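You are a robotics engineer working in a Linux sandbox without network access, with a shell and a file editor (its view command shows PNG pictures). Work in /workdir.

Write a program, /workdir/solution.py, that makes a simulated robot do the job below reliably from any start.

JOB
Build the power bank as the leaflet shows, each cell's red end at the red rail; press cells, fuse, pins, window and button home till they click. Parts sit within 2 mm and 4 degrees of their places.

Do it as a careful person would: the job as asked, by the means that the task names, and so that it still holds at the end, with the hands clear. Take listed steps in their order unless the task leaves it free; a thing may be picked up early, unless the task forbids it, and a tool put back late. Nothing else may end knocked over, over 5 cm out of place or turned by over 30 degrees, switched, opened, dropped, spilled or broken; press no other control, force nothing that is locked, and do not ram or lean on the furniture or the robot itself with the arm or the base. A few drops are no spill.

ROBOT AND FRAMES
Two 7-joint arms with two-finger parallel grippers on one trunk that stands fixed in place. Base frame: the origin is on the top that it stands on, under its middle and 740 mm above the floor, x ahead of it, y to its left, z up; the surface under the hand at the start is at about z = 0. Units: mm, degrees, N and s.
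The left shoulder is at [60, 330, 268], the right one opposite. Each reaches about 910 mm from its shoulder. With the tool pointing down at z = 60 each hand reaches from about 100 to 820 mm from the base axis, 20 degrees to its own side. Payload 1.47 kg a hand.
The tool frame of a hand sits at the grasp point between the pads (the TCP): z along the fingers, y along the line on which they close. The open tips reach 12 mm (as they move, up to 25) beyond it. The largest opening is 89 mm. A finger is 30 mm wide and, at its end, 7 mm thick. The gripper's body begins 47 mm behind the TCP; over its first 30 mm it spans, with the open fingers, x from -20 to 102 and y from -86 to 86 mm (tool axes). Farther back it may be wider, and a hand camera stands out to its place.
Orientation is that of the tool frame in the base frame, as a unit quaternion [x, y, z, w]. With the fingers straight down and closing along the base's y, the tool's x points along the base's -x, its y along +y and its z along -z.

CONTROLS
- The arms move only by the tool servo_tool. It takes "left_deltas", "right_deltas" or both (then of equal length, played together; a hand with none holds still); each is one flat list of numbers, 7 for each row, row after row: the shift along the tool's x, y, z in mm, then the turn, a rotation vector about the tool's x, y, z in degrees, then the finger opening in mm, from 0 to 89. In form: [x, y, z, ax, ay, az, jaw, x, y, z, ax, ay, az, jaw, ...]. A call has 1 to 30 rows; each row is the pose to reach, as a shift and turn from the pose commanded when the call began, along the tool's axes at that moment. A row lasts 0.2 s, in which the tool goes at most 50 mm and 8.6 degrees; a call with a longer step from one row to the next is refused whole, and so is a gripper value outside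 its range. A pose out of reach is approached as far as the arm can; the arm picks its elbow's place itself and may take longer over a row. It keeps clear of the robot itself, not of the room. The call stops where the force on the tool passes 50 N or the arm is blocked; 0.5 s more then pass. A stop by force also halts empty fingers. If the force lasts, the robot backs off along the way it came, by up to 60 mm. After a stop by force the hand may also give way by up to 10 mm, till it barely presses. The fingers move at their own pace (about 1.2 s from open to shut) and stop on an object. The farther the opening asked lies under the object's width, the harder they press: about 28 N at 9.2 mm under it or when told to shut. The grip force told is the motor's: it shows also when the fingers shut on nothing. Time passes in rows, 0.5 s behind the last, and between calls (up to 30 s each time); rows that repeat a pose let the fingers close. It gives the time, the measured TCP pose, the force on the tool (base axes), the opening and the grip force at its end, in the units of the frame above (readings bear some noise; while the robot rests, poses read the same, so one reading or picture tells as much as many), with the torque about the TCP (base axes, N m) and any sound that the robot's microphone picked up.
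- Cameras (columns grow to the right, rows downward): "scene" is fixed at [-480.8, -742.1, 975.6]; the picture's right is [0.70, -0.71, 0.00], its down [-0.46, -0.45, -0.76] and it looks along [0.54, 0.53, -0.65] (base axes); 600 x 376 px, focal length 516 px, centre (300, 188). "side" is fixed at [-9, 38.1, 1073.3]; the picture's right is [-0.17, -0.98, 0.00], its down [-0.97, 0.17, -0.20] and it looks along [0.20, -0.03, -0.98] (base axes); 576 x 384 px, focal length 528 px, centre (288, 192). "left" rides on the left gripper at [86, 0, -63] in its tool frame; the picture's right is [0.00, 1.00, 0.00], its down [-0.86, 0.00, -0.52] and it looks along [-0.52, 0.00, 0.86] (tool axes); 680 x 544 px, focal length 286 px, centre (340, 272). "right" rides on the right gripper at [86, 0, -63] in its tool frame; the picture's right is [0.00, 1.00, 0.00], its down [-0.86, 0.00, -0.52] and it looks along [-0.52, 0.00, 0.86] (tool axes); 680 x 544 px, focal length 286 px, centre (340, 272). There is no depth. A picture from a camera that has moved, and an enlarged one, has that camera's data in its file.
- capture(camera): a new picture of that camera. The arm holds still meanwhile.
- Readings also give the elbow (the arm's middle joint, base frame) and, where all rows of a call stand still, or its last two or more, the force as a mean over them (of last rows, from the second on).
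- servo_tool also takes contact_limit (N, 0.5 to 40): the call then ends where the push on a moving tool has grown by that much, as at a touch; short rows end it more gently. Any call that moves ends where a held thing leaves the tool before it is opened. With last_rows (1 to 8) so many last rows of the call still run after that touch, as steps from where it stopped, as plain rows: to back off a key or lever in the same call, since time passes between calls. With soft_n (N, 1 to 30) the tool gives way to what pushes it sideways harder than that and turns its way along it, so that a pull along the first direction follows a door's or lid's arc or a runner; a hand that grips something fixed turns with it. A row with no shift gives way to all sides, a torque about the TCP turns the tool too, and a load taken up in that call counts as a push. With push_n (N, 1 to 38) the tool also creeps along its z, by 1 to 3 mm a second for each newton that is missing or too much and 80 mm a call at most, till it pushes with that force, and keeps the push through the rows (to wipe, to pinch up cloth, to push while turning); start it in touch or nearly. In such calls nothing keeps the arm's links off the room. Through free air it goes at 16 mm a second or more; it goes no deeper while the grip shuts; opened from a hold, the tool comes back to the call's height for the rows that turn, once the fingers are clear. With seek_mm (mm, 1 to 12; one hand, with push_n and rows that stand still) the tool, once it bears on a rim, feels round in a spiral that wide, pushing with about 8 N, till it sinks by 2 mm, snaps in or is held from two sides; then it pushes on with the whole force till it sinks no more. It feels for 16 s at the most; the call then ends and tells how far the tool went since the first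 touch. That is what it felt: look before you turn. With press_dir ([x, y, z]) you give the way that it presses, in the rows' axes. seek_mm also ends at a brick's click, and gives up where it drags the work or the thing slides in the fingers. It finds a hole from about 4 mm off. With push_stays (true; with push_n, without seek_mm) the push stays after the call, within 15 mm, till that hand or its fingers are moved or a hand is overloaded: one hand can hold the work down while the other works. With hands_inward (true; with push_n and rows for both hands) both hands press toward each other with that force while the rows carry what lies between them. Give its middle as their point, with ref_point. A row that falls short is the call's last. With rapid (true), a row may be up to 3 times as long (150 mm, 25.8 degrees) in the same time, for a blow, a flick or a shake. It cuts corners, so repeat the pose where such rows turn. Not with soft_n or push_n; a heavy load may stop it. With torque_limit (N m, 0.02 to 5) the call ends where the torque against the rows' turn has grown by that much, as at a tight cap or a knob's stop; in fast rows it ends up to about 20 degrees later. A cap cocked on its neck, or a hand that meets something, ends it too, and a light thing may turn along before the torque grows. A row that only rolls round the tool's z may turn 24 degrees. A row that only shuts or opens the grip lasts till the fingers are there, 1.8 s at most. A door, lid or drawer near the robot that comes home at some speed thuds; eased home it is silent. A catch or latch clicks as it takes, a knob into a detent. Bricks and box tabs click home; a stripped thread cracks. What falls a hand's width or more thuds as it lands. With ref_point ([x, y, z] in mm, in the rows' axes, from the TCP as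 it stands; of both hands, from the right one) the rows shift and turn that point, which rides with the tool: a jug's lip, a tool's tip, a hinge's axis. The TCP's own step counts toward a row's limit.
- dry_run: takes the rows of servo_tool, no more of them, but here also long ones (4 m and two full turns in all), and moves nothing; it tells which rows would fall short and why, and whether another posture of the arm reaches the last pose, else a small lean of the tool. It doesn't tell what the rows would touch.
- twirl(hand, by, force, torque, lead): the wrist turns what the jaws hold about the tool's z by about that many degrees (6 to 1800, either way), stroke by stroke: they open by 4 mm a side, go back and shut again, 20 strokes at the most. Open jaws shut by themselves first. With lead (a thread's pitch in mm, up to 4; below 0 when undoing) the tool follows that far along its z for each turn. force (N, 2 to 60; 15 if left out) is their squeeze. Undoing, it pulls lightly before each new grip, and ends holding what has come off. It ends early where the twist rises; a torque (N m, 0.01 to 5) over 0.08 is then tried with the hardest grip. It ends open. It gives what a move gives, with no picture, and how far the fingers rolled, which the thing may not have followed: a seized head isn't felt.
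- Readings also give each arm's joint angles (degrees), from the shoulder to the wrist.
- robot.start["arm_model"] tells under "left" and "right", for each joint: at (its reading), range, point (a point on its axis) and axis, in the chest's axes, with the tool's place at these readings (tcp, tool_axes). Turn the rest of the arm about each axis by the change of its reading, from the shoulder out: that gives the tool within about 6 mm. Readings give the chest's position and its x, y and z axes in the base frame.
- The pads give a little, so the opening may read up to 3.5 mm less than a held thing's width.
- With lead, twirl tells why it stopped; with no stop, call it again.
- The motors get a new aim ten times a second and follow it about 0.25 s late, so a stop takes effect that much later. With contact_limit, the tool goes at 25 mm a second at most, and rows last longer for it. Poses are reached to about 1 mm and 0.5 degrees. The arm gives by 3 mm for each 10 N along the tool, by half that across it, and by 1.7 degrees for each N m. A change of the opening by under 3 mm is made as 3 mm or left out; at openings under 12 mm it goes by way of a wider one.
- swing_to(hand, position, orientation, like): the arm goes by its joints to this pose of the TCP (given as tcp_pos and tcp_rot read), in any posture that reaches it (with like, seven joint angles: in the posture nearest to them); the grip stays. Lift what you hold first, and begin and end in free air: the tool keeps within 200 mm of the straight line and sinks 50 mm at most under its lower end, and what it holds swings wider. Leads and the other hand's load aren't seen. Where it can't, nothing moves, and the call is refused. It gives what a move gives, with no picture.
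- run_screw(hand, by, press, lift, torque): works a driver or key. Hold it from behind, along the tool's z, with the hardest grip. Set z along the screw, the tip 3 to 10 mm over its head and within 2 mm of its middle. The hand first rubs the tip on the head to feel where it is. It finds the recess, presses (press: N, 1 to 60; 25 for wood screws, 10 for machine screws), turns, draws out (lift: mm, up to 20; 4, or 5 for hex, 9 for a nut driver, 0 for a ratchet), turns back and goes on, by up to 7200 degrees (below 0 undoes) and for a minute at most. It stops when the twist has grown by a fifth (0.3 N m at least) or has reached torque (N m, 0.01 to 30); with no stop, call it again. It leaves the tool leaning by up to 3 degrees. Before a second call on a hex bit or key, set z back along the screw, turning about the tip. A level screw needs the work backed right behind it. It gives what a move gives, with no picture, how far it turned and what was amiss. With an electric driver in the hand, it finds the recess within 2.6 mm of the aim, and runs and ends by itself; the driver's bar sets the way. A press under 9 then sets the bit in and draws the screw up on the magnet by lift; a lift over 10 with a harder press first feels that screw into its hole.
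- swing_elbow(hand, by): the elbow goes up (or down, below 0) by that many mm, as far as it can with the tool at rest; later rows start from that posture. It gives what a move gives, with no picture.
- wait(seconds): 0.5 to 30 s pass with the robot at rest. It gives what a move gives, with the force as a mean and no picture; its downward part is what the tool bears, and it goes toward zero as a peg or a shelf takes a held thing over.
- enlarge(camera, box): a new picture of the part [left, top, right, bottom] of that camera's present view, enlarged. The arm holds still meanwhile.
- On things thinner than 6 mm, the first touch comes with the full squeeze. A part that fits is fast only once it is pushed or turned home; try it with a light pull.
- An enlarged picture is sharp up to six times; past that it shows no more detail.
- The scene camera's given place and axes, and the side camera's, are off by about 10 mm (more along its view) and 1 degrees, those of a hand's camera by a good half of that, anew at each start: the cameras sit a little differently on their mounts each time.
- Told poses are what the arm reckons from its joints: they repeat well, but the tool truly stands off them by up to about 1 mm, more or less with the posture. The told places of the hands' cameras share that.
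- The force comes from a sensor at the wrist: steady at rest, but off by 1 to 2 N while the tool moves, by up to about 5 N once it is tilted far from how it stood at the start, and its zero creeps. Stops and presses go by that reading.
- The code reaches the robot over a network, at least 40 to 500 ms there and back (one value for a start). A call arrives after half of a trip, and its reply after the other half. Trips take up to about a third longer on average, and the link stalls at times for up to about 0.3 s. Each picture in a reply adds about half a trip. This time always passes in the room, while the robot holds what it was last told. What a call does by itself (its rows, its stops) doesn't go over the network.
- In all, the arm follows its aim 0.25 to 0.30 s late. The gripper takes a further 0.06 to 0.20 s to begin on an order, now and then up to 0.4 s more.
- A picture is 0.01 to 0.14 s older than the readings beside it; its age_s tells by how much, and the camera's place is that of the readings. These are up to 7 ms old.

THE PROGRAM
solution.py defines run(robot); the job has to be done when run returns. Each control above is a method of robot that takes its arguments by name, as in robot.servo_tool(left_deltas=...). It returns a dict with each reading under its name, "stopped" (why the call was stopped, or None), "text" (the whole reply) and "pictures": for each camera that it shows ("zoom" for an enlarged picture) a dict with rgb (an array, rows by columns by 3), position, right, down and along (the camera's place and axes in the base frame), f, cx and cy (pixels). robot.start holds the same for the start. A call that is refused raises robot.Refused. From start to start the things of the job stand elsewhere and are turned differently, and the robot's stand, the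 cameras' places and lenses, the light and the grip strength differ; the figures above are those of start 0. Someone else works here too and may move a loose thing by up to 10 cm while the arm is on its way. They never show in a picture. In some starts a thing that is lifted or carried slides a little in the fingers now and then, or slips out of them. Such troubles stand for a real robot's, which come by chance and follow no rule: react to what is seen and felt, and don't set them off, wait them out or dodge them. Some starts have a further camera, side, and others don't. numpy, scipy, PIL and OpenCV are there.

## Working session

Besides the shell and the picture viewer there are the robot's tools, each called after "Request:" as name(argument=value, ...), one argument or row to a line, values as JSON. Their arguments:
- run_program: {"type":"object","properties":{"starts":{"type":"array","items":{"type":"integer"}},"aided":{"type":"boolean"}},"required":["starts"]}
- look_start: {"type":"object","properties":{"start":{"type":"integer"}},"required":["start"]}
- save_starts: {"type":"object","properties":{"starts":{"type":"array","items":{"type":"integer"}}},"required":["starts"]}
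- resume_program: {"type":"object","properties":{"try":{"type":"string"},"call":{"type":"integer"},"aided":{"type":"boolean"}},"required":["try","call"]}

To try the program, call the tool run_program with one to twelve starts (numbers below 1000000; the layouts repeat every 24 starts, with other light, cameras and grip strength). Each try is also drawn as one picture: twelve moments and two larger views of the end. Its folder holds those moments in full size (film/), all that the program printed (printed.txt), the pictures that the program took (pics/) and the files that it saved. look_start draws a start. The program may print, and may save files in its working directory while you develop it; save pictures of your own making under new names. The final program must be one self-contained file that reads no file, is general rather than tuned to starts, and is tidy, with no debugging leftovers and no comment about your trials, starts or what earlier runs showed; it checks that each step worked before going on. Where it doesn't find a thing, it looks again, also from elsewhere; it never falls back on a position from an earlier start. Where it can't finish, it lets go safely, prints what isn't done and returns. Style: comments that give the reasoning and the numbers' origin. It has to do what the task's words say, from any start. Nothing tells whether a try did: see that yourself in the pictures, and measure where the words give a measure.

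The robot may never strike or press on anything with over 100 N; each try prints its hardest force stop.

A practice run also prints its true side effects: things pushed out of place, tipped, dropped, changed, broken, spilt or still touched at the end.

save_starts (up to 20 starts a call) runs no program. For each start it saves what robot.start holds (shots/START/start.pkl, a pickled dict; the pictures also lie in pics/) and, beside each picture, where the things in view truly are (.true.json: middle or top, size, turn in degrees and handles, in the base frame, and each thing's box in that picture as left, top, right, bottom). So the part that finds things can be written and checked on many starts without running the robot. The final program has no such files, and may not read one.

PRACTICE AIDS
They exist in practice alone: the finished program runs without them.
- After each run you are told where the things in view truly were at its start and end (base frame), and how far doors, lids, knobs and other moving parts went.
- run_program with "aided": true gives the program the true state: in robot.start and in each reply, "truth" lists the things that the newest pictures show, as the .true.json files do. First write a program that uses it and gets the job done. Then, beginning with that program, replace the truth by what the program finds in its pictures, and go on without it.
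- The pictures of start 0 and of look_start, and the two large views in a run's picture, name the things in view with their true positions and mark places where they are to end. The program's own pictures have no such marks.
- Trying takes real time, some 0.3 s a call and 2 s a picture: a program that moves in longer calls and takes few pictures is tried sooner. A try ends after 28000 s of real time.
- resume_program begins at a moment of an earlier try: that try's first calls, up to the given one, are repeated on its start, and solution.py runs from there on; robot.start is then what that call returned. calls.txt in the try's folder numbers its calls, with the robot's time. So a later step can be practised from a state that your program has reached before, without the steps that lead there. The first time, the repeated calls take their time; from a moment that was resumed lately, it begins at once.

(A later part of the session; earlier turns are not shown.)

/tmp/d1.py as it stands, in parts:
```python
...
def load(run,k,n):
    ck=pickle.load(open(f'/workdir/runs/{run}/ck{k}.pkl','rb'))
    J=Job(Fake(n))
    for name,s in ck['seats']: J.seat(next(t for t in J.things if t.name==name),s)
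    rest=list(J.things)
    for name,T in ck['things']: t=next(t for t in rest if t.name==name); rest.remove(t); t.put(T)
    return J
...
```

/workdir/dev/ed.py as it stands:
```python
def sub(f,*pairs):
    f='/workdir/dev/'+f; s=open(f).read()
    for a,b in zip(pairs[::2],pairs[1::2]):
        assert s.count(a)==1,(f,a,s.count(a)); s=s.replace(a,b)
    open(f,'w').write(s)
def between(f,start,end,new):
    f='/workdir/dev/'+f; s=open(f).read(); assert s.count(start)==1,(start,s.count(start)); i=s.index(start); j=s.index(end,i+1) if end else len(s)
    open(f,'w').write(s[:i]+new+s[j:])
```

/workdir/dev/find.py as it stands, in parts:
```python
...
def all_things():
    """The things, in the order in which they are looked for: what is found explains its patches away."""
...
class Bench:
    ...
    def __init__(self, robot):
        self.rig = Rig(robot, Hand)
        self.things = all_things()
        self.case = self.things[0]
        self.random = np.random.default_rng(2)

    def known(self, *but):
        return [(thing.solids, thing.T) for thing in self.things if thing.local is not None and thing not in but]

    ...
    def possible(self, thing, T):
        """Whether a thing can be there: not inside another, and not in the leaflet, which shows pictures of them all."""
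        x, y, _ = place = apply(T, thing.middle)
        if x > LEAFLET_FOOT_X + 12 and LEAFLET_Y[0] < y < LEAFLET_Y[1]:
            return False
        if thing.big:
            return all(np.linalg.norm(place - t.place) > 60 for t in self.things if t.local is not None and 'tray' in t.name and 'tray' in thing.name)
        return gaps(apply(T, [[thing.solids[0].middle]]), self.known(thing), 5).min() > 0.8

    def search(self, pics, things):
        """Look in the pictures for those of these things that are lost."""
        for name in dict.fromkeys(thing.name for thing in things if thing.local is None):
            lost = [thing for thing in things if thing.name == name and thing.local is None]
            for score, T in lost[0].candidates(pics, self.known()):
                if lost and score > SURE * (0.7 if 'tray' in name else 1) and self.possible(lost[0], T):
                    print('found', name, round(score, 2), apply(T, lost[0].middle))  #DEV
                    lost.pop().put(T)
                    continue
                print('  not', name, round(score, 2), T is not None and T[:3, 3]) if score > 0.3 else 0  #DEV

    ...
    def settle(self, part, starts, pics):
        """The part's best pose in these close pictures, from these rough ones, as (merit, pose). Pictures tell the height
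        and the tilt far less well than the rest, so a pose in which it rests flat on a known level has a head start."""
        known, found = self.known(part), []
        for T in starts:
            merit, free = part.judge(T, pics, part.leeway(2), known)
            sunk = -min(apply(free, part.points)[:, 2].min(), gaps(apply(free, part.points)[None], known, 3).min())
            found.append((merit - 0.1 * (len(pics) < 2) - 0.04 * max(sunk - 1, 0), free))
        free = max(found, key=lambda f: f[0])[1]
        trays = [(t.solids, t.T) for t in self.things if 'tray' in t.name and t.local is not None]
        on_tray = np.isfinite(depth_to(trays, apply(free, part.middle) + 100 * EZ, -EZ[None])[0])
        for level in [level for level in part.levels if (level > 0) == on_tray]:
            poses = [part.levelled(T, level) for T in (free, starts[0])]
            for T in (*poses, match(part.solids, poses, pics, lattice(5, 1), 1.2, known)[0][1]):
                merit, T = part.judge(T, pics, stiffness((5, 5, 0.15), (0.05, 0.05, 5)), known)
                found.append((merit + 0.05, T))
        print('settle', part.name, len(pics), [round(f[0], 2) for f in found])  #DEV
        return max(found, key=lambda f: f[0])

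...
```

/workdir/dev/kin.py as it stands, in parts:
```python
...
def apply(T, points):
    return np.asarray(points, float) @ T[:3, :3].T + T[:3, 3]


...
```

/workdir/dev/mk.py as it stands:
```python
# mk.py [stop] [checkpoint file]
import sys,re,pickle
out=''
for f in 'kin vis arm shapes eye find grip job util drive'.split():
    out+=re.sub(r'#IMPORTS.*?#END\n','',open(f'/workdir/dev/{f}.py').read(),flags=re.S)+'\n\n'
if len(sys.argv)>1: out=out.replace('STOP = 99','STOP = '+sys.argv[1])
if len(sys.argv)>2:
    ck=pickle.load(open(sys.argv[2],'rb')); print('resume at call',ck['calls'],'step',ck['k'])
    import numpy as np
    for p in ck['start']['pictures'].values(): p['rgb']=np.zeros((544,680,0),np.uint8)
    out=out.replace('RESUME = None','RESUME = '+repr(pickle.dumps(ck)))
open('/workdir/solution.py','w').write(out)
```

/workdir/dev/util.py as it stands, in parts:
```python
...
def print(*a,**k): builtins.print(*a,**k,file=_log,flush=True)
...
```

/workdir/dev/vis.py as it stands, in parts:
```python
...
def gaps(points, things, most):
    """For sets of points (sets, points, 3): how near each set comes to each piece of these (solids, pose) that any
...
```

```bash
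cd /workdir/dev; cat vis.py
```

```text
#IMPORTS
from kin import *
#END
from scipy.spatial import ConvexHull


class Solid:
    """A convex piece of a thing, with its colour. Only pieces with a colour lend their outline to a fit. An edge
    counts by its length, up to longest mm."""

    def __init__(self, points, colour=None, weight=1.0, longest=np.inf):
        hull = ConvexHull(points)
        self.points, self.colour, self.weight, self.longest = hull.points[hull.vertices], colour, weight, longest
        _, first, face = np.unique(np.round(hull.equations, 4) + 0.0, axis=0, return_index=True, return_inverse=True)
        self.planes, face = hull.equations[first], face.ravel()
        edges = [(*np.delete(hull.simplices[i], k), face[i], face[j]) for i, around in enumerate(hull.neighbors)
                 for k, j in enumerate(around) if face[i] < face[j]]
        edges = np.array(edges)
        self.ends, self.sides = hull.points[edges[:, :2]], edges[:, 2:]
        self.low, self.high = self.points.min(axis=0), self.points.max(axis=0)
        self.middle = (self.low + self.high) / 2
        self.radius = np.linalg.norm(self.points - self.middle, axis=1).max()

    def outline(self, eye, spacing):
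        """Points on the outline as seen from the eye, and the edges' directions there."""
        facing = self.planes[:, :3] @ eye + self.planes[:, 3] > 0
        ends = self.ends[facing[self.sides[:, 0]] != facing[self.sides[:, 1]]]
        way = ends[:, 1] - ends[:, 0]
        if not len(way):
            return np.empty((2, 0, 3))
        length = np.linalg.norm(way, axis=1)
        n, share = int(np.clip(length.sum() / spacing, 12, 160)), np.minimum(length, self.longest)
        reach = np.cumsum(share)
        at = (np.arange(n) + 0.5) * reach[-1] / n
        k = np.searchsorted(reach, at)
        return ends[k, 1] - way[k] * ((reach[k] - at) / share[k])[:, None], unit(way[k])

    def placed(self, T, weight=1.0):
        return Solid(apply(T, self.points), self.colour, self.weight * weight, self.longest)

    def entry(self, eye, rays):
        """How far along each ray (in its lengths) it enters this piece; inf where it passes by."""
        rate = rays @ self.planes[:, :3].T
        at = -(self.planes[:, :3] @ eye + self.planes[:, 3]) / np.where(np.abs(rate) < 1e-9, 1e-9, rate)
        enter, leave = np.where(rate < -1e-9, at, 0).max(axis=1), np.where(rate >= -1e-9, at, np.inf).min(axis=1)
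        return np.where(enter < leave, enter, np.inf)


def gaps(points, things, most):
    """For sets of points (sets, points, 3): how near each set comes to each piece of these (solids, pose) that any
    comes nearer than most. Below 0 is inside."""
    found = [np.full(len(points), float(most))]
    low, high = points.min(axis=0), points.max(axis=0)
    centres, spread = (low + high) / 2, np.linalg.norm(high - low, axis=1, keepdims=True) / 2
    for solids, T in things:
        local = apply(inv(T), centres)[:, None]
        outside = np.maximum(np.maximum([s.low for s in solids] - local, local - [s.high for s in solids]), 0)
        near = np.linalg.norm(outside, axis=2) < spread + 1.5 * most
        for k in np.nonzero(near.any(axis=0))[0]:
            planes = (solids[k].planes @ inv(T)).astype(np.float32)
            these = points[:, near[:, k]].astype(np.float32).reshape(-1, 3)
            gap = (planes[:, :3] @ these.T + planes[:, 3:]).max(axis=0).reshape(len(points), -1).min(axis=1)
            found.append(np.minimum(gap, most))
    return np.array(found)


def box(x, y, z, colour=None, bevel=0.0, corner=0.0, weight=1.0, longest=np.inf):
    """A box between these bounds; bevel cuts all its edges, corner rounds the upright ones."""
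    middle, half = np.mean([x, y, z], axis=1), np.abs(np.diff([x, y, z])[:, 0]) / 2
    signs = np.array([(a, b, c) for a in (-1, 1) for b in (-1, 1) for c in (-1, 1)])
    if corner:
        cuts = [(corner - (corner - b) * np.cos(a), corner - (corner - b) * np.sin(a), bevel - b)
                for a in np.linspace(0, np.pi / 2, 4) for b in {0.0, bevel}]
    else:
        cuts = bevel * (1 - np.eye(3))
    return Solid(np.vstack([middle + signs * (half - cut) for cut in cuts]), colour, weight, longest)


def rod(radius, z, colour=None, bevels=(0, 0), at=(0, 0), weight=1.0):
    """An upright cylinder, with these bevels at its foot and its top."""
    a = np.arange(24) * np.pi / 12
    ring = np.column_stack([np.cos(a), np.sin(a)]) * 1.004          # the polygon's mean radius is then the circle's
    levels = {(radius - bevels[0], z[0]), (radius, z[0] + bevels[0]), (radius, z[1] - bevels[1]), (radius - bevels[1], z[1])}
    return Solid(np.vstack([np.column_stack([at + r * ring, np.full(24, h)]) for r, h in levels]), colour, weight)


def band(value, low, high, soft):
    return np.clip(np.minimum(value - low, high - value) / soft + 0.5, 0, 1)


# Hue (degrees), saturation and brightness of each colour; the bounds lie midway between the things' own colours.
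COLOURS = {'red': ((-20, 13), (0.5, 2), (0.1, 2)), 'orange': ((14, 32), (0.52, 2), (0.12, 2)),
           'yellow': ((34, 64), (0.5, 2), (0.2, 2)), 'green': ((138, 175), (0.46, 2), (0.12, 2)),
           'pcb': ((95, 165), (0.33, 2), (0.06, 0.5)), 'blue': ((188, 228), (0.16, 2), (0.22, 2)),
           'white': ((-99, 400), (-1, 0.27), (0.36, 2)), 'grey': ((-99, 400), (-1, 0.22), (-1, 0.52)),
           'black': ((-99, 400), (-1, 2), (-1, 0.24)), 'metal': ((-99, 400), (-1, 0.25), (0.25, 2))}


class Picture:
    """A picture with the true pose of its camera (x right, y down, z along the view) and what hides things in it."""

    def __init__(self, shot, camera, screens=()):
        self.rgb = shot['rgb']
        self.f, self.centre = shot['f'], np.array([shot['cx'], shot['cy']]) - 0.5     # pixel (0, 0) has its middle at 0.5
        self.T, self.screens = camera, list(screens)
        self.size = np.array(self.rgb.shape[1::-1])
        # the square root evens out the edges in the shade and those in the light; whole numbers save memory
        self.smooth = cv2.GaussianBlur((np.sqrt(np.arange(256) / 255 + 0.01) * 65000).astype(np.uint16)[self.rgb], (0, 0), 0.7)
        self.maps = {}

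    def like(self, colour):
        """How like that colour each pixel is, from 0 to 255."""
        if colour not in self.maps:
            planes = cv2.split(cv2.cvtColor(cv2.GaussianBlur(self.rgb, (0, 0), 0.6), cv2.COLOR_RGB2HSV_FULL))
            level = np.arange(256) / 256
            scales = ((level * 360 + 30) % 360 - 30, level, level)
            like = np.full(self.rgb.shape[:2], 255, np.uint8) if colour != 'white' else 255 - self.like('blue')    # trays in the glare
            for plane, scale, bounds, soft in zip(planes, scales, COLOURS[colour], (5, 0.1, 0.1)):
                like = cv2.multiply(like, cv2.LUT(plane, (255 * band(scale, *bounds, soft)).astype(np.uint8)), scale=1 / 255)
            self.maps[colour] = like
        return self.maps[colour]

    @property
    def eye(self):
        return self.T[:3, 3]

    def project(self, points):
        c = apply(inv(self.T), points)
        return self.centre + self.f * c[..., :2] / np.maximum(c[..., 2:], 1.0)

    def rays(self, pixels):
        d = (np.asarray(pixels, float) - self.centre) / self.f
        return np.concatenate([d, np.ones(d.shape[:-1] + (1,))], axis=-1) @ self.T[:3, :3].T

    def on_level(self, pixels, z):
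        d = self.rays(pixels)
        return self.eye + d * ((z - self.eye[2]) / np.minimum(d[..., 2], -1e-6))[..., None]

    def inside(self, pixels, margin=0.0):
        return np.all((pixels >= margin) & (pixels <= self.size - 1 - margin), axis=-1)

    def scale(self, point):
        """Pixels for a mm at this point."""
        return self.f / max(apply(inv(self.T), point)[2], 1.0)


def sample(image, pixels):
    """The image's values at these pixels, from 0 to 1."""
    values = cv2.remap(image, pixels.astype(np.float32), None, cv2.INTER_LINEAR, borderMode=cv2.BORDER_REPLICATE)
    return values * np.float32(1 / np.iinfo(image.dtype).max)


def depth_to(things, eye, rays):
    """How far along each ray the nearest of these (solids, pose) lies."""
    t, ways = np.full(len(rays), np.inf), unit(rays)
    for solids, T in things:
        local_eye, local = apply(inv(T), eye), rays @ T[:3, :3]
        offsets = apply(T, [s.middle for s in solids]) - eye
        misses = (offsets ** 2).sum(axis=1)[:, None] - (offsets @ ways.T) ** 2
        near = misses < np.array([[s.radius ** 2] for s in solids])
        for k in np.nonzero(near.any(axis=1))[0]:
            t[near[k]] = np.minimum(t[near[k]], solids[k].entry(local_eye, local[near[k]]))
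    return t


def visible_outline(pic, solids, T, spacing, screens=()):
    """The outline points of a thing at pose T that the picture can show: their places, pixels, outward normals, pieces."""
    eye = apply(inv(T), pic.eye)
    found = [(*s.outline(eye, spacing), k) for k, s in enumerate(solids) if s.colour]
    points, along = (np.vstack([f[i] for f in found]) for i in (0, 1))
    piece = np.concatenate([np.full(len(f[0]), f[2]) for f in found])
    outward = unit(np.cross(along, points - eye))
    outward *= np.sign(np.einsum('ij,ij->i', outward, points - np.array([s.middle for s in solids])[piece]))[:, None]
    world = apply(T, points)
    pixels = pic.project(world)
    normals = pic.project(apply(T, points + 0.1 * along)) - pixels
    normals = unit(normals[:, ::-1] * (1, -1))
    normals *= np.sign(np.einsum('ij,ij->i', normals, pic.project(apply(T, points + 0.1 * outward)) - pixels))[:, None]
    seen = pic.inside(pixels, 3)
    # a ray that passes just outside the outline must get that far; other things must leave room to both sides
    rays = apply(T, points + 0.15 * outward)[seen] - pic.eye
    reach = 1 - 0.6 / np.linalg.norm(rays, axis=1)
    clear = depth_to([(solids, T)], pic.eye, rays) > reach
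    others = [*pic.screens, *screens]
    if others:
        rays = np.vstack([apply(T, points + side * outward)[seen] for side in (-0.7, 0.7)]) - pic.eye
        clear &= (depth_to(others, pic.eye, rays) > 1 - 1.5 / np.linalg.norm(rays, axis=1)).reshape(2, -1).all(axis=0)
    seen[seen] = clear
    return world[seen], pixels[seen], normals[seen], piece[seen]


def find_edges(pic, pixels, normals, reach, inner=None):
    """The best edge along each normal within reach pixels: its offset and its strength.
    inner(pixels) tells how like the piece's own colour the picture is there."""
    n = int(np.ceil(reach)) + 3
    t = np.arange(-n, n + 1.0)
    line = pixels[:, None] + t[None, :, None] * normals[:, None]
    sideways = normals[:, None, ::-1] * (1, -1)
    profile = sum(sample(pic.smooth, line + k * sideways) for k in (-1.2, 0, 1.2)) / 3
    step = np.zeros(line.shape[:2])
    step[:, 1:-1] = np.linalg.norm(profile[:, 2:] - profile[:, :-2], axis=2)
    merit = np.minimum(step, 0.12) + 0.15 * step
    if inner is not None:
        like = np.pad(inner(line), ((0, 0), (4, 4)), mode='edge')
        before = sum(like[:, k:k + len(t)] for k in (0, 1, 2)) / 3
        after = sum(like[:, k:k + len(t)] for k in (6, 7, 8)) / 3
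        merit = merit * (0.1 + before) * (1.3 - after)
    merit *= np.exp(-0.5 * (t / reach) ** 2)
    merit[:, 1:-1] *= (step[:, 1:-1] >= step[:, 2:]) & (step[:, 1:-1] >= step[:, :-2])
    best = np.argmax(merit[:, 2:-2], axis=1) + 2
    rows = np.arange(len(best))
    a, b, c = (step[rows, best + k] for k in (-1, 0, 1))
    offset = t[best] + np.clip(0.5 * (a - c) / np.minimum(a - 2 * b + c, -1e-6), -0.5, 0.5)
    return offset, np.where(merit[rows, best] > 0, b, 0.0)


def moved(T, change):
    """The pose T shifted by change[:3] and turned about its own origin by the rotation vector change[3:], in base axes."""
    return pose(Rotation.from_rotvec(change[3:]).as_matrix() @ T[:3, :3], T[:3, 3] + change[:3])


def edge_rows(pic, world, normals, origin):
    """How each outline point moves along its normal, in pixels, as the thing shifts and turns about the origin."""
    c = apply(inv(pic.T), world)
    g = np.column_stack([normals, -np.einsum('ij,ij->i', normals, c[:, :2]) / c[:, 2]]) * pic.f / c[:, 2:]
    g = g @ pic.T[:3, :3].T
    return np.hstack([g, np.cross(world - origin, g)])


def edge_terms(pic, solids, T, reach, screens=()):
    """Edges near the thing's outline (reach in mm): their rows and offsets in mm, their weights and their pieces."""
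    scale = pic.scale(T[:3, 3])
    world, pixels, normals, piece = visible_outline(pic, solids, T, max(0.7, 2.5 / scale), screens)
    offset, strength = np.zeros((2, len(piece)))
    colours = np.array([s.colour or '' for s in solids])[piece]
    for colour in set(colours):
        these = colours == colour
        inner = (lambda line: sample(pic.like(colour), line)) if colour in COLOURS else None
        offset[these], strength[these] = find_edges(pic, pixels[these], normals[these], max(reach * scale, 1.5), inner)
    weight = np.array([s.weight for s in solids])[piece] * np.clip((strength - 0.015) / 0.06, 0, 1)
    return edge_rows(pic, world, normals, T[:3, 3]) / scale, offset / scale, weight, piece


def stiffness(shifts, turns, axes=np.eye(3)):
    """The information in knowing a pose to within these mm and degrees, along these axes."""
    A = np.kron(np.eye(2), axes[:3, :3])
    return A @ np.diag(1 / np.r_[np.broadcast_to(shifts, 3), np.radians(np.broadcast_to(turns, 3))] ** 2) @ A.T


def offset_of(T, start):
    return np.r_[T[:3, 3] - start[:3, 3], Rotation.from_matrix(T[:3, :3] @ start[:3, :3].T).as_rotvec()]


VIEW_ERROR = stiffness(0.3, 0.05)                                   # how well the arm knows where its camera is


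def solve_edges(terms, prior, drift, slack, tolerance):
    """One robust step for the unknowns and for each view's own error. terms: for each view its rows for the unknowns,
    its rows for its own error, offsets and weights. drift: how far the unknowns are from their prior's middle."""
    step, own = np.zeros(len(prior)), np.zeros_like(slack)
    for width in (2 * tolerance, tolerance, tolerance):
        H, g, kept = prior.copy(), -prior @ drift, []
        for (A, B, offset, weight), before, now in zip(terms, slack, own):
            w = weight / (1 + ((offset - A @ step - B @ now) / width) ** 2) ** 2 / 0.5 ** 2     # 0.5 mm: neighbours err alike
            Aw, Bw = A.T * w, B.T * w
            spread = np.linalg.inv(Bw @ B + VIEW_ERROR)
            pull, link = Bw @ offset - VIEW_ERROR @ before, Aw @ B
            H += Aw @ A - link @ spread @ link.T
            g += Aw @ offset - link @ spread @ pull
            kept.append((spread, pull, link))
        step = np.linalg.solve(H, g)
        own = np.array([spread @ (pull - link.T @ step) for spread, pull, link in kept])
    return step, own


def fit(solids, T, pics, prior, reaches=(3, 2, 1.2, 0.8, 0.8), screens=(), middle=None):
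    """The pose near T at which the thing's outline lies on edges in all the pictures, as the arm reckons it from where it
    took the last one, and the share of the outline that does."""
    middle = T if middle is None else middle
    slack = np.zeros((len(pics), 6))
    for reach in reaches:
        found = [edge_terms(pic, solids, moved(T, d), reach, screens) for pic, d in zip(pics, slack)]
        step, own = solve_edges([(A, A, offset, w) for A, offset, w, _ in found], prior, offset_of(T, middle), slack, reach / 2)
        T, slack = moved(T, step), slack + own
    hits, count = 0.0, 1e-9
    for pic, (A, offset, w, piece), d in zip(pics, found, own):
        hits += np.sum(w * (np.abs(offset - A @ (step + d)) < 0.25 + 0.6 / pic.scale(T[:3, 3])))
        count += sum(solids[k].weight for k in piece)
    return moved(T, slack[-1]), hits / count


def lattice(radius, step, heights=(0,)):
    """Shifts on a level grid, at each of these heights."""
    line = np.arange(-int(radius / step), int(radius / step) + 1) * step
    return np.array([(x, y, z) for x in line for y in line for z in heights], float)


def agreement(pics, solids, T, shifts=np.zeros((1, 3)), blur=1.0, screens=()):
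    """For each shift of the thing, how well its outline agrees with the pictures, from 0 to 1: blur mm inside it
    there should be the piece's colour, and as far outside something else."""
    total, count = np.zeros(len(shifts)), 10.0
    spacing = max(1.5 * blur, sum(s.radius for s in solids if s.colour) / 60)
    for pic in pics:
        world, _, normals, piece = visible_outline(pic, solids, T, spacing, screens)
        colours = np.array([s.colour or '' for s in solids])[piece]
        weight = np.array([s.weight for s in solids])[piece]
        for colour in sorted(set(colours)):
            these = colours == colour
            c = (apply(inv(pic.T), world[these])[:, None] + shifts @ pic.T[:3, :3]).astype(np.float32)
            at = c[..., :2] * (np.float32(pic.f) / c[..., 2:]) + pic.centre.astype(np.float32)
            side = (normals[these, None] * max(blur * pic.scale(T[:3, 3]), 2.2)).astype(np.float32)
            value = np.clip((np.linalg.norm(sample(pic.smooth, at - side) - sample(pic.smooth, at + side), axis=2) - 0.02) / 0.08, 0, 1)
            if colour in COLOURS:
                value *= (0.2 + 0.8 * sample(pic.like(colour), at - side)) * (1 - 0.4 * sample(pic.like(colour), at + side))
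            total += weight[these] @ (value * pic.inside(at))
        count += weight.sum()
    return total / count


def match(solids, poses, pics, shifts, blur=1.0, screens=()):
    """Each of the poses with the shift that suits it best, as (agreement, pose), the best first."""
    found = []
    for T in poses:
        scores = agreement(pics, solids, T, shifts, blur, screens)
        found.append((scores.max(), shift(*shifts[scores.argmax()]) @ T))
    return sorted(found, key=lambda f: -f[0])


def uncovered(pic, things, margin=2.5):
    """1 where the picture shows none of these things and none of its own screens, else 0."""
    mask = np.ones(pic.rgb.shape[:2], np.uint8)
    for solids, T in (*things, *pic.screens):
        for solid in solids:
            points = apply(T, solid.points)
            if apply(inv(pic.T), points)[:, 2].min() > 5:
                hull = cv2.convexHull(np.clip(pic.project(points), -1e4, 1e4).round().astype(np.int32))
                cv2.fillConvexPoly(mask, hull, 0)
                cv2.polylines(mask, [hull], True, 0, int(2 * margin * pic.f / pic.eye[2]) + 1)
    return mask


TABLE_X, TABLE_Y = np.arange(20, 480, dtype=np.float32), np.arange(-480, 500, dtype=np.float32)    # where parts may be


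def from_above(pic, image, z):
    """The image as a map of the table at height z, a pixel for each mm; 0 where it shows nothing."""
    lens = np.array([[pic.f, 0, pic.centre[0]], [0, pic.f, pic.centre[1]], [0, 0, 1]])
    H = lens @ pic.T[:3, :3].T @ np.column_stack([EX, EY, (TABLE_X[0], TABLE_Y[0], z) - pic.eye])
    ahead = H[2, 0] * (TABLE_X - TABLE_X[0]) + H[2, 1] * (TABLE_Y - TABLE_Y[0])[:, None] + H[2, 2] > 0
    return ahead * cv2.warpPerspective(image, H, (len(TABLE_X), len(TABLE_Y)), flags=cv2.INTER_LINEAR | cv2.WARP_INVERSE_MAP)


def patches(pics, colour, z, known=(), thin=1):
    """The patches of a colour that the known things don't explain, as if they lay at height z: each one's middle,
    length and direction in degrees. What is thinner than thin mm is left out. The pictures are taken together, as the
    fingers hide a part of each, and then one by one, as glare bleaches colours in some."""
    votes, found = [], []
    for pic in pics:
        x, y, height = pic.eye.astype(np.float32)
        steep = 1 / (1 + ((TABLE_X - x) ** 2 + (TABLE_Y[:, None] - y) ** 2) / height ** 2) ** 3
        like = from_above(pic, pic.like(colour) * uncovered(pic, known), z)
        votes.append(steep * from_above(pic, uncovered(pic, ()), z) * (like - np.float32(115)))
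    for vote in (sum(votes), *votes):
        mask = cv2.morphologyEx((vote > 0).astype(np.uint8), cv2.MORPH_OPEN, cv2.getStructuringElement(cv2.MORPH_ELLIPSE, (thin, thin)))
        for contour in cv2.findContours(mask, cv2.RETR_LIST, cv2.CHAIN_APPROX_SIMPLE)[0]:
            if cv2.contourArea(contour, True) < 0:                  # an outer border, not that of a hole
                (x, y), size, angle = cv2.minAreaRect(contour)
                found.append((np.array([TABLE_X[0] + x, TABLE_Y[0] + y, z], float), max(size) + 1, angle + 90 * (size[1] > size[0])))
    return found
```

```bash
cd /workdir/runs; ls | tail -8; ls 026_start3 | grep -v '^p[0-9]' | head -40; grep -n -i "refus" 026_start*/log.txt | head -30; head -5 026_start3/calls.txt; grep -n -i "refus" 026_start*/calls.txt | head -20
```

```text
023_start2
023_start9
024_start2
024_start9
025_start2
025_start9
026_start3
026_start9
calls.txt
ck0.pkl
ck1.pkl
ck10.pkl
ck11.pkl
ck12.pkl
ck13.pkl
ck14.pkl
ck15.pkl
ck2.pkl
ck3.pkl
ck4.pkl
ck5.pkl
ck6.pkl
ck7.pkl
ck8.pkl
ck9.pkl
film
film.png
log.txt
pics
printed.txt
solution.py
026_start3/log.txt:100:FAILED swing_to was refused: it found no way there; nothing moved
026_start3/log.txt:105:FAILED swing_to was refused: it found no way there; nothing moved
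026_start3/log.txt:111:FAILED swing_to was refused: it found no way there; nothing moved
026_start3/log.txt:121:FAILED swing_to was refused: it found no way there; nothing moved
026_start3/log.txt:123:FAILED swing_to was refused: it found no way there; nothing moved
026_start3/log.txt:484:FAILED swing_to was refused: it found no way there; nothing moved
026_start9/log.txt:358:FAILED swing_to was refused: it found no way there; nothing moved
026_start9/log.txt:643:FAILED swing_to was refused: it found no way there; nothing moved
1 3.5 s swing_to
2 5.0 s swing_to
3 6.0 s servo_tool
4 12.4 s swing_to
5 13.3 s servo_tool
```

```bash
cd /workdir/runs; sed -n 92,135p 026_start3/log.txt | cut -c1-220; echo; sed -n 478,490p 026_start3/log.txt | cut -c1-220; echo; sed -n 350,362p 026_start9/log.txt | cut -c1-220;  sed -n 638,646p 026_start9/log.txt | cut -c1-220; grep -c "SWING OFF" 026_start*/log.txt; grep -c swing_to 026_start*/calls.txt
```

```text
hold fuse 0.91 [-0.14  0.17  1.24] or 0.91 [-0.61  0.54  1.89] gap 18.8 p037
meet 0.67 [ 0.63 -1.18 -0.93  0.31  0.57 -0.92]
meet 0.68 [ 0.44 -1.25 -0.77  0.32  0.53 -1.04]
meet part 0.99 [0.11 0.09 0.06 0.41 0.02 0.18]
approach [ 0.14  0.13 -0.05] #158 275.7 left [338.0, 20.5, 210.8] F [0.0, 0.3, 1.8] gap 12.4 0.1 ['head pan, tilt: [-2.2, 66.3]']
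closed #159 277.0 left [337.8, 20.4, 210.8] F [-0.1, 0.3, 1.6] gap 5.2 25.3 ['head pan, tilt: [-2.2, 66.3]']
given #161 279.8 left [337.7, 20.3, 210.9] F [-0.2, 0.2, 1.7] gap 5.2 25.6 ['head pan, tilt: [-2.2, 66.3]']
proceed install 7.0
FAILED swing_to was refused: it found no way there; nothing moved
  not window 0.67 [185.4   95.15   6.81]
  not window 0.4 [ 427.75 -149.17    2.97]
  not window 0.35 [439.79  50.49   2.5 ]
proceed install 7.5
FAILED swing_to was refused: it found no way there; nothing moved
  not window 0.63 [186.25  94.28   7.24]
  not window 0.37 [ 425.41 -150.22    2.96]
  not window 0.34 [441.16  40.96   7.29]
  not window 0.32 [ 216.41 -463.05    8.97]
proceed install 8.3
FAILED swing_to was refused: it found no way there; nothing moved
found window 0.56 [187.07  94.71  10.39]
  not window 0.56 [187.21  94.74   8.63]
  not window 0.43 [448.06  41.77   3.08]
  not window 0.35 [  94.68 -458.95    3.03]
  not window 0.33 [ 427.91 -157.15    6.92]
  not window 0.33 [190.45 231.34   2.13]
  not window 0.32 [ 179.37 -462.88    2.97]
  not window 0.31 [188.48 276.43   2.59]
proceed install 7.6
FAILED swing_to was refused: it found no way there; nothing moved
proceed install 7.7
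FAILED swing_to was refused: it found no way there; nothing moved
proceed install 8.2
hold fuse 0.69 [ 0.08  0.02 -0.08] or 0.77 [ 2.18 -3.   -4.04] gap 5.2 p060
case  0.72 [-1.13 -0.6   0.26 -0.07] p060
approach [-1.06 -0.17  0.34] #316 452.8 left [182.3, -136.2, 54.9] F [0.1, 0.3, -0.2] gap 5.2 26.0 ['head pan, tilt: [-2.2, 66.3]']
hold fuse 0.6 [-0.05 -0.09  0.02] or 0.63 [ 8.32 -4.13 30.44] gap 5.2 p061
case near 0.7 [ 0.3   0.66 -0.25  0.01] p061
approach [ 0.35  0.08 -1.59] #319 455.4 left [182.0, -136.9, 47.0] F [-0.5, 1.1, 3.5] gap 5.2 25.5 ['head pan, tilt: [-2.2, 66.3]']
   push [-0.16 -0.31  1.59] [-0.7  0.6  3.3]
   push [-0.16 -0.41  1.09] [-1.   0.7  5.8]
   push [-0.06 -0.71  0.69] [-1.6  1.6  8.3]
   ease [0.1 0.3 0.8] [-0.38  0.98  0.42] [-0.1 -1.   1.6]
set fuse nudge (0, 0) drop 3.0 over [0.74 0.05 3.69]

meet 0.49 [ 1.58  4.84 -0.6  -0.51  0.29 -0.21]
meet part 0.83 [-0.04 -0.69 -0.01 -0.23  0.23  0.05]
approach [ 0.09  0.36 -0.78] #865 1303.2 right [323.7, -22.1, 201.8] F [0.5, 0.4, 0.0] gap 19.2 0.1 ['head pan, tilt: [-2.2, 66.3]']
closed #866 1304.5 right [323.9, -22.3, 201.7] F [1.5, -0.1, 0.0] gap 13.2 27.0 ['head pan, tilt: [-2.2, 66.3]']
given #868 1307.9 right [323.7, -22.2, 201.8] F [0.5, 0.6, 0.1] gap 13.2 27.0 ['head pan, tilt: [-2.2, 66.3]']
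proceed install 2.4
FAILED swing_to was refused: it found no way there; nothing moved
proceed install 3.2
SWING OFF right [  9.  -2.  54. 141.   2.  40. -15.] [ 8.3  0.5 -8.7 -0.4 -0.4  0.6  0.7]
hold pin 0.7 [-0.46 -0.5   0.21] or 0.88 [ 3.14 -4.54 -1.52] gap 13.2 p166
SLID the pin has slid in the fingers
proceed put_down 200.0
put down pin [320.   0.   2.] [86.58] [0.]

set pad nudge (0, 0) drop 1.5 over [-0.01  0.04  1.19]
let go #522 774.0 left [194.8, -42.9, 48.4] F [0.1, 0.4, 0.0] gap 17.6 0.1 
case  0.74 [ 0.24 -0.02  0.35  0.01] p102
home pad 0.96 [ 0.08  0.27  0.48 -0.07 -0.93  0.14] p102
==== 10 pad call 525 clock 777 real 474 cpu 110 rss 262
settle pad 2 [np.float64(0.92), np.float64(0.49), np.float64(0.38), np.float64(0.49), np.float64(0.97), np.float64(0.97), np.float64(0.97)]
inspect pad 0.97 [ 182.93 -312.1    13.53] [ 182.84 -312.08   13.24] tilt 0.0
plan [(np.float64(49.5), 'left', np.float64(12.0), 2), (np.float64(52.4), 'left', np.float64(12.0), 2), (np.float64(53.7), 'right', np.float64(12.0), 2), (np.float64(55.7), 'right', np.float64(12.0), 2), (np.float64(60.6
FAILED swing_to was refused: it found no way there; nothing moved
settle pad 2 [np.float64(0.93), np.float64(0.56), np.float64(0.56), np.float64(0.57), np.float64(0.98), np.float64(0.98), np.float64(0.98)]
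inspect pad 0.98 [ 182.84 -312.08   13.24] [ 183.06 -312.05   13.3 ] tilt 0.0
plan [(np.float64(53.7), 'left', np.float64(12.0), 2), (np.float64(53.8), 'right', np.float64(12.0), 2), (np.float64(54.6), 'left', np.float64(12.0), 2), (np.float64(60.3), 'right', np.float64(12.0), 10), (np.float64(63.
hover pad 0.95 [ 0.1   0.17  0.01  0.03  0.   -0.02] local [-12.27   0.    25.11] lean 45.0
meet part 0.98 [ 0.06  0.44  0.81  0.3   0.15 -0.12]
approach [-0.23  0.11  0.17] #1075 1579.3 left [330.0, 27.2, 197.8] F [0.9, 0.8, 0.3] gap 20.0 0.1 
closed #1076 1580.8 left [330.1, 27.0, 197.7] F [1.6, 0.7, 0.3] gap 13.6 25.8 
given #1078 1583.2 left [329.9, 27.0, 197.6] F [1.0, 0.7, 0.4] gap 13.6 25.4 
proceed install 4.0
FAILED swing_to was refused: it found no way there; nothing moved
proceed install 5.8
hold pin 0.88 [-0.23 -0.48  0.18] or 0.87 [-0.17 -0.58  0.4 ] gap 13.6 p199
case  0.9 [0.55 0.28 0.08 0.14] p199
026_start3/log.txt:3
026_start9/log.txt:1
026_start3/calls.txt:176
026_start9/calls.txt:114
```

```bash
cd /workdir; python3 - <<'E'
import json
d=json.load(open('shots/3/pics/000_scene.true.json'))
print(d.keys() if isinstance(d,dict) else '')
for t in d['things']: print(t)
E
cat dev/tf.py; ls dev/found shots
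```

```text
dict_keys(['time_s', 'things'])
{'name': 'power bank case', 'centre': [192.0, -67.0, 13.0], 'size': [208.0, 82.0, 25.0], 'yaw': -105.0, 'tilt': 0, 'foot_top_z': [0.0, 25.0], 'box': [280, 176, 357, 218]}
{'name': 'socket board', 'centre': [238.0, 256.0, 12.0], 'size': [26.0, 32.0, 15.0], 'yaw': 39.0, 'tilt': 0, 'foot_top_z': [4.0, 19.0], 'box': [200, 177, 214, 191]}
{'name': 'torch module', 'centre': [178.0, 352.0, 8.0], 'size': [26.0, 16.0, 15.0], 'yaw': 17.0, 'tilt': 0, 'foot_top_z': [0.0, 15.0], 'box': [166, 200, 175, 211]}
{'name': 'cell pad', 'centre': [228.0, -312.0, 14.0], 'size': [134.0, 12.0, 5.0], 'yaw': -90.0, 'tilt': 0, 'foot_top_z': [11.0, 16.0], 'box': [379, 179, 426, 184]}
{'name': 'cell pad', 'centre': [183.0, -312.0, 14.0], 'size': [134.0, 12.0, 5.0], 'yaw': -90.0, 'tilt': 0, 'foot_top_z': [11.0, 16.0], 'box': [381, 193, 429, 199]}
{'name': 'power bank lid', 'centre': [310.0, -312.0, 18.0], 'size': [208.0, 82.0, 27.0], 'yaw': -90.0, 'tilt': 0, 'foot_top_z': [4.0, 31.0], 'box': [361, 143, 433, 171]}
{'name': 'flat fuse', 'centre': [291.0, -34.0, 3.0], 'size': [19.0, 5.0, 19.0], 'yaw': -92.0, 'tilt': 90, 'foot_top_z': [0.0, 5.0], 'box': [302, 164, 309, 170]}
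{'name': 'round cell', 'centre': [387.0, 363.0, 9.0], 'size': [18.0, 65.0, 18.0], 'yaw': -37.0, 'tilt': 0, 'foot_top_z': [0.0, 18.0], 'box': [167, 134, 187, 149]}
{'name': 'round cell', 'centre': [275.0, 398.0, 9.0], 'size': [18.0, 65.0, 18.0], 'yaw': 4.0, 'tilt': 0, 'foot_top_z': [0.0, 18.0], 'box': [147, 170, 172, 178]}
{'name': 'round cell', 'centre': [313.0, 203.0, 14.0], 'size': [18.0, 65.0, 18.0], 'yaw': -90.0, 'tilt': 0, 'foot_top_z': [5.0, 23.0], 'box': [222, 150, 230, 171]}
{'name': 'round cell', 'centre': [313.0, 167.0, 14.0], 'size': [18.0, 65.0, 18.0], 'yaw': -90.0, 'tilt': 0, 'foot_top_z': [5.0, 23.0], 'box': [235, 149, 242, 171]}
{'name': 'round cell', 'centre': [313.0, 131.0, 14.0], 'size': [18.0, 65.0, 18.0], 'yaw': 90.0, 'tilt': 0, 'foot_top_z': [5.0, 23.0], 'box': [247, 149, 254, 171]}
{'name': 'round cell', 'centre': [313.0, 95.0, 14.0], 'size': [18.0, 65.0, 18.0], 'yaw': -90.0, 'tilt': 0, 'foot_top_z': [5.0, 23.0], 'box': [259, 149, 266, 170]}
{'name': 'corner pin', 'centre': [227.0, 318.0, 7.0], 'size': [14.0, 14.0, 25.0], 'yaw': 89.0, 'tilt': 90, 'foot_top_z': [-1.0, 15.0], 'box': [183, 184, 188, 193]}
{'name': 'corner pin', 'centre': [359.0, 245.0, 11.0], 'size': [14.0, 14.0, 25.0], 'yaw': 173.0, 'tilt': 91, 'foot_top_z': [4.0, 18.0]}
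{'name': 'corner pin', 'centre': [150.0, 297.0, 11.0], 'size': [14.0, 14.0, 25.0], 'yaw': -52.0, 'tilt': 93, 'foot_top_z': [3.0, 20.0], 'box': [185, 209, 191, 218]}
from dv import *
import find
from find import *
import time
NAMES={'case':'power bank case','lid':'power bank lid','pad':'cell pad','cell':'round cell','pin':'corner pin','torch':'torch module','fuse':'flat fuse','board':'socket board'}
def one(run,n):
    pics=[lp(f) for f in sorted(glob.glob(f'/workdir/runs/{run}_start{n}/p*sur.png'))][:4]
    B=Bench.__new__(Bench); B.things=all_things(); tr=truth(n); t0=time.time(); out=f'{n}: '; L=[]
    find.print=lambda *a: L.append(a)
    B.search(pics,B.things)
    for name in dict.fromkeys(t.name for t in B.things):
        group=[t for t in B.things if t.name==name]; got=[t for t in group if t.T is not None]
        err=[min([np.linalg.norm(t.place-x['centre']) for x in tr if x['name']==NAMES.get(name)] or [0]) for t in got]
        if name=='pin': err=sorted(err)[:3]
        sc=[l[2] for l in L if l[:2]==('found',name)]; no=[l[2] for l in L if l[:2]==('  not',name) and all(np.linalg.norm(l[3]-t.T[:3,3])>25 for t in got)]
        out+=f"{name[:3]} {100*min(sc or [0]):.0f}"+(f"/{100*max(no):.0f}" if no else '')+(f" e{max(err):.0f}" if got and max(err)>3 else '')+(' MISSING' if len(got)<len(group) else '')+'; '
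    print(out,round(time.time()-t0),flush=True)
    pickle.dump([(t.name,t.T) for t in B.things],open(f'/workdir/dev/found/{n}.pkl','wb'))
if __name__=='__main__':
    from multiprocessing import Pool
    def f(a): one(*a.split(':')[:1],int(a.split(':')[1]))
    cv2.setNumThreads(1)
    with Pool(2) as p: p.map(f,sys.argv[1:],1)
dev/found:
0.pkl
1.pkl
10.pkl
11.pkl
12.pkl
13.pkl
14.pkl
15.pkl
16.pkl
17.pkl
18.pkl
19.pkl
2.pkl
3.pkl
4.pkl
5.pkl
6.pkl
7.pkl
8.pkl
9.pkl

shots:
0
1
10
11
12
13
14
15
16
17
18
19
2
20
21
22
23
3
4
5
6
7
8
9
```

```bash
cd /workdir/dev; export OMP_NUM_THREADS=1 OPENBLAS_NUM_THREADS=1; python3 mk.py; time timeout 560 python3 dry.py 0 1 2 3 4 5 6 7 8 9 2>&1 | cut -c1-330
```

```text
workdir/dev/kin.py", line 38, in apply
    return np.asarray(points, float) @ T[:3, :3].T + T[:3, 3]
                                       ~^^^^^^^^
TypeError: 'NoneType' object is not subscriptable

1  swings 3 t 2 
rt.solids + tips, [T], pics, lattice(8, 1.6) @ pics[0].T[:3, :3].T, 1.5)[0][1]
                                                               ^^^^^^^^^
AttributeError: 'P' object has no attribute 'T'

0 boa:l23 tor:r74l17p fus:l107l50ph  swings 14 t 11 
rt.solids + tips, [T], pics, lattice(8, 1.6) @ pics[0].T[:3, :3].T, 1.5)[0][1]
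                                                               ^^^^^^^^^
AttributeError: 'P' object has no attribute 'T'

2 boa:l77l16p tor:r33 fus:r60h  swings 21 t 10 
workdir/dev/kin.py", line 38, in apply
    return np.asarray(points, float) @ T[:3, :3].T + T[:3, 3]
                                       ~^^^^^^^^
TypeError: 'NoneType' object is not subscriptable

3  swings 3 t 2 
                            ~~~~~~~~~~~~~~~~^^^^^^
  File "/workdir/solution.py", line 1583, in choose_pick
    raise Failed(f'no hand can get at the {part.name}')
Failed: no hand can get at the fuse

4 boa:l22 tor:r23 fus:!  swings 11 t 10 {'no hand can get at the fuse'}
File "/workdir/solution.py", line 1726, in put_down
    if self.put_downs > 4: raise RuntimeError('put downs')  #DEV
                           ^^^^^^^^^^^^^^^^^^^^^^^^^^^^^^^
RuntimeError: put downs

6 boa:r70r20p tor:l61l105l156l206l256l306pppppp  swings 18 t 17 
rt.solids + tips, [T], pics, lattice(8, 1.6) @ pics[0].T[:3, :3].T, 1.5)[0][1]
                                                               ^^^^^^^^^
AttributeError: 'P' object has no attribute 'T'

7 boa:l38 tor:l19 fus:r61h  swings 23 t 8 
                             ~~~~~~~~~~~~~~~~^^^^^^
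  File "/workdir/solution.py", line 1583, in choose_pick
    raise Failed(f'no hand can get at the {part.name}')
Failed: no hand can get at the pad

5 boa:l20 tor:r24 fus:l16 cel:l72 cel:l28 cel:l22 cel:l22 cel:l17 cel:l17 pad:l23! pad:!  swings 22 t 41 {'no hand can get at the pad'}
                           ~~~~~~~~~~~~~~~~^^^^^^
  File "/workdir/solution.py", line 1583, in choose_pick
    raise Failed(f'no hand can get at the {part.name}')
Failed: no hand can get at the torch

8 boa:l30 tor:!  swings 19 t 11 {'no hand can get at the torch'}
rt.solids + tips, [T], pics, lattice(8, 1.6) @ pics[0].T[:3, :3].T, 1.5)[0][1]
                                                               ^^^^^^^^^
AttributeError: 'P' object has no attribute 'T'

9 boa:l20 tor:l27 fus:r47h  swings 11 t 8 
real	1m3.098s
user	1m58.857s
sys	0m1.395s
```

```bash
cd /workdir/dev; export OMP_NUM_THREADS=1 OPENBLAS_NUM_THREADS=1; python3 - <<'E'
from ed import *
sub('find.py',"""        return gaps(apply(T, [[thing.solids[0].middle]]), self.known(thing), 5).min() > 0.8
""","""        return gaps(apply(T, [[thing.solids[0].middle]]), self.known(thing, *self.trays), 5).min() > 0.8
""","""        self.case = self.things[0]
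""","""        self.case, *self.trays = self.things[:3]
""","""            return all(np.linalg.norm(place - t.place) > 60 for t in self.things if t.local is not None and 'tray' in t.name and 'tray' in thing.name)
""","""            return thing not in self.trays or all(t.local is None or np.linalg.norm(place - t.place) > 60 for t in self.trays)
""","""        trays = [(t.solids, t.T) for t in self.things if 'tray' in t.name and t.local is not None]
""","""        trays = [(t.solids, t.T) for t in self.trays if t.local is not None]
""","""(0.7 if 'tray' in name else 1)""","""(0.7 if lost[0] in self.trays else 1)""")
sub('tf.py',"B.things=all_things();","B.things=all_things(); B.case,*B.trays=B.things[:3];")
E
time timeout 560 python3 tf.py 015:2 016:{1,3,4,5,6,7,8,9,10,11,12} 017:{0,13,14,15,16} 019:{17,18,19}
```

```text
1: cas 80; par 50; lid 67/35; lid 80; pad 86; cel 63/45; pin 86/41; but 80/55; tor 74/43; fus 95; boa 58/36; win 62/55;  31
2: cas 71; par 45; lid 56/39; lid 77; pad 84/51; cel 62/30; pin 85/42; but 69; tor 80/38; fus 91; boa 57/31; win 74/34;  33
3: cas 80; par 54; lid 64/42; lid 79/45; pad 88; cel 53/38; pin 92/38; but 90/48; tor 82/37; fus 95; boa 59/37; win 69/37;  39
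4: cas 67/32; par 45; lid 59; lid 68; pad 57/31; cel 61/31; pin 82/60; but 83; tor 86/38; fus 70; boa 62/31; win 49/51;  42
5: cas 69; par 52; lid 61/37; lid 83; pad 90; cel 62/33; pin 88/38; but 93/42; tor 95/72; fus 82; boa 70/37; win 52/47;  41
6: cas 81; par 50/38; lid 62/35; lid 72; pad 90; cel 52 e3; pin 60/37; but 59; tor 85/46; fus 93; boa 67; win 51/35;  43
7: cas 68; par 44; lid 62/36; lid 49; pad 89; cel 66; pin 89/63; but 79/34; tor 88/45; fus 77; boa 59/40; win 69;  36
8: cas 74; par 50/32; lid 67/32; lid 68; pad 88; cel 69; pin 91/51; but 95; tor 88/37; fus 77; boa 56/34; win 73/32;  35
10: cas 67; par 55; lid 59/33; lid 47/37; pad 72; cel 66; pin 90/42; but 86/44; tor 87/41; fus 67; boa 60/37; win 80/32;  32
9: cas 84; par 45; lid 68/37; lid 66; pad 84/34; cel 68/59; pin 89/36; but 83/73; tor 84/63; fus 69; boa 56/30; win 83;  40
12: cas 81; par 47; lid 54/34; lid 60; pad 72; cel 71; pin 91/35; but 84; tor 87/42; fus 87; boa 67/34; win 69/30;  35
11: cas 80; par 44; lid 63/38; lid 83; pad 85; cel 73/35; pin 87/43; but 74/67; tor 82/43; fus 96; boa 67/41; win 85/34;  42
0: cas 64; par 56; lid 55/37; lid 46; pad 87; cel 57; pin 67/46 e3; but 86; tor 81/50; fus 91; boa 57; win 43/43;  30
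13: cas 73; par 44; lid 62/42; lid 76; pad 89; cel 42 e5; pin 85/45; but 89/45; tor 82/36; fus 91; boa 67/34; win 50/45;  43
14: cas 78; par 52; lid 58/36; lid 74/45; pad 90; cel 52; pin 91/52; but 68; tor 84/40; fus 88; boa 63; win 58;  35
15: cas 78; par 36; lid 67/37; lid 70/41; pad 78/50; cel 68; pin 84/43; but 84/69; tor 82/71; fus 81; boa 60/30; win 77/44;  43
16: cas 78; par 45; lid 64/38; lid 72/41; pad 79; cel 60; pin 89/62; but 79; tor 84/47 e3; fus 84; boa 60/36; win 70/31;  32
17: cas 86; par 57; lid 58/39; lid 74/34; pad 85; cel 75/34; pin 91/45 e3; but 81/50; tor 85/45; fus 77; boa 60/31; win 88/46;  40
18: cas 67; par 42; lid 54/37; lid 49; pad 75; cel 46/32; pin 80/43; but 78; tor 92/42; fus 83; boa 48/35; win 64/34;  37
19: cas 81; par 51; lid 62/34; lid 80; pad 89; cel 75; pin 90/51; but 88; tor 82/53; fus 93; boa 57/34; win 67/54;  36
real	6m32.191s
user	12m17.831s
sys	0m0.564s
```

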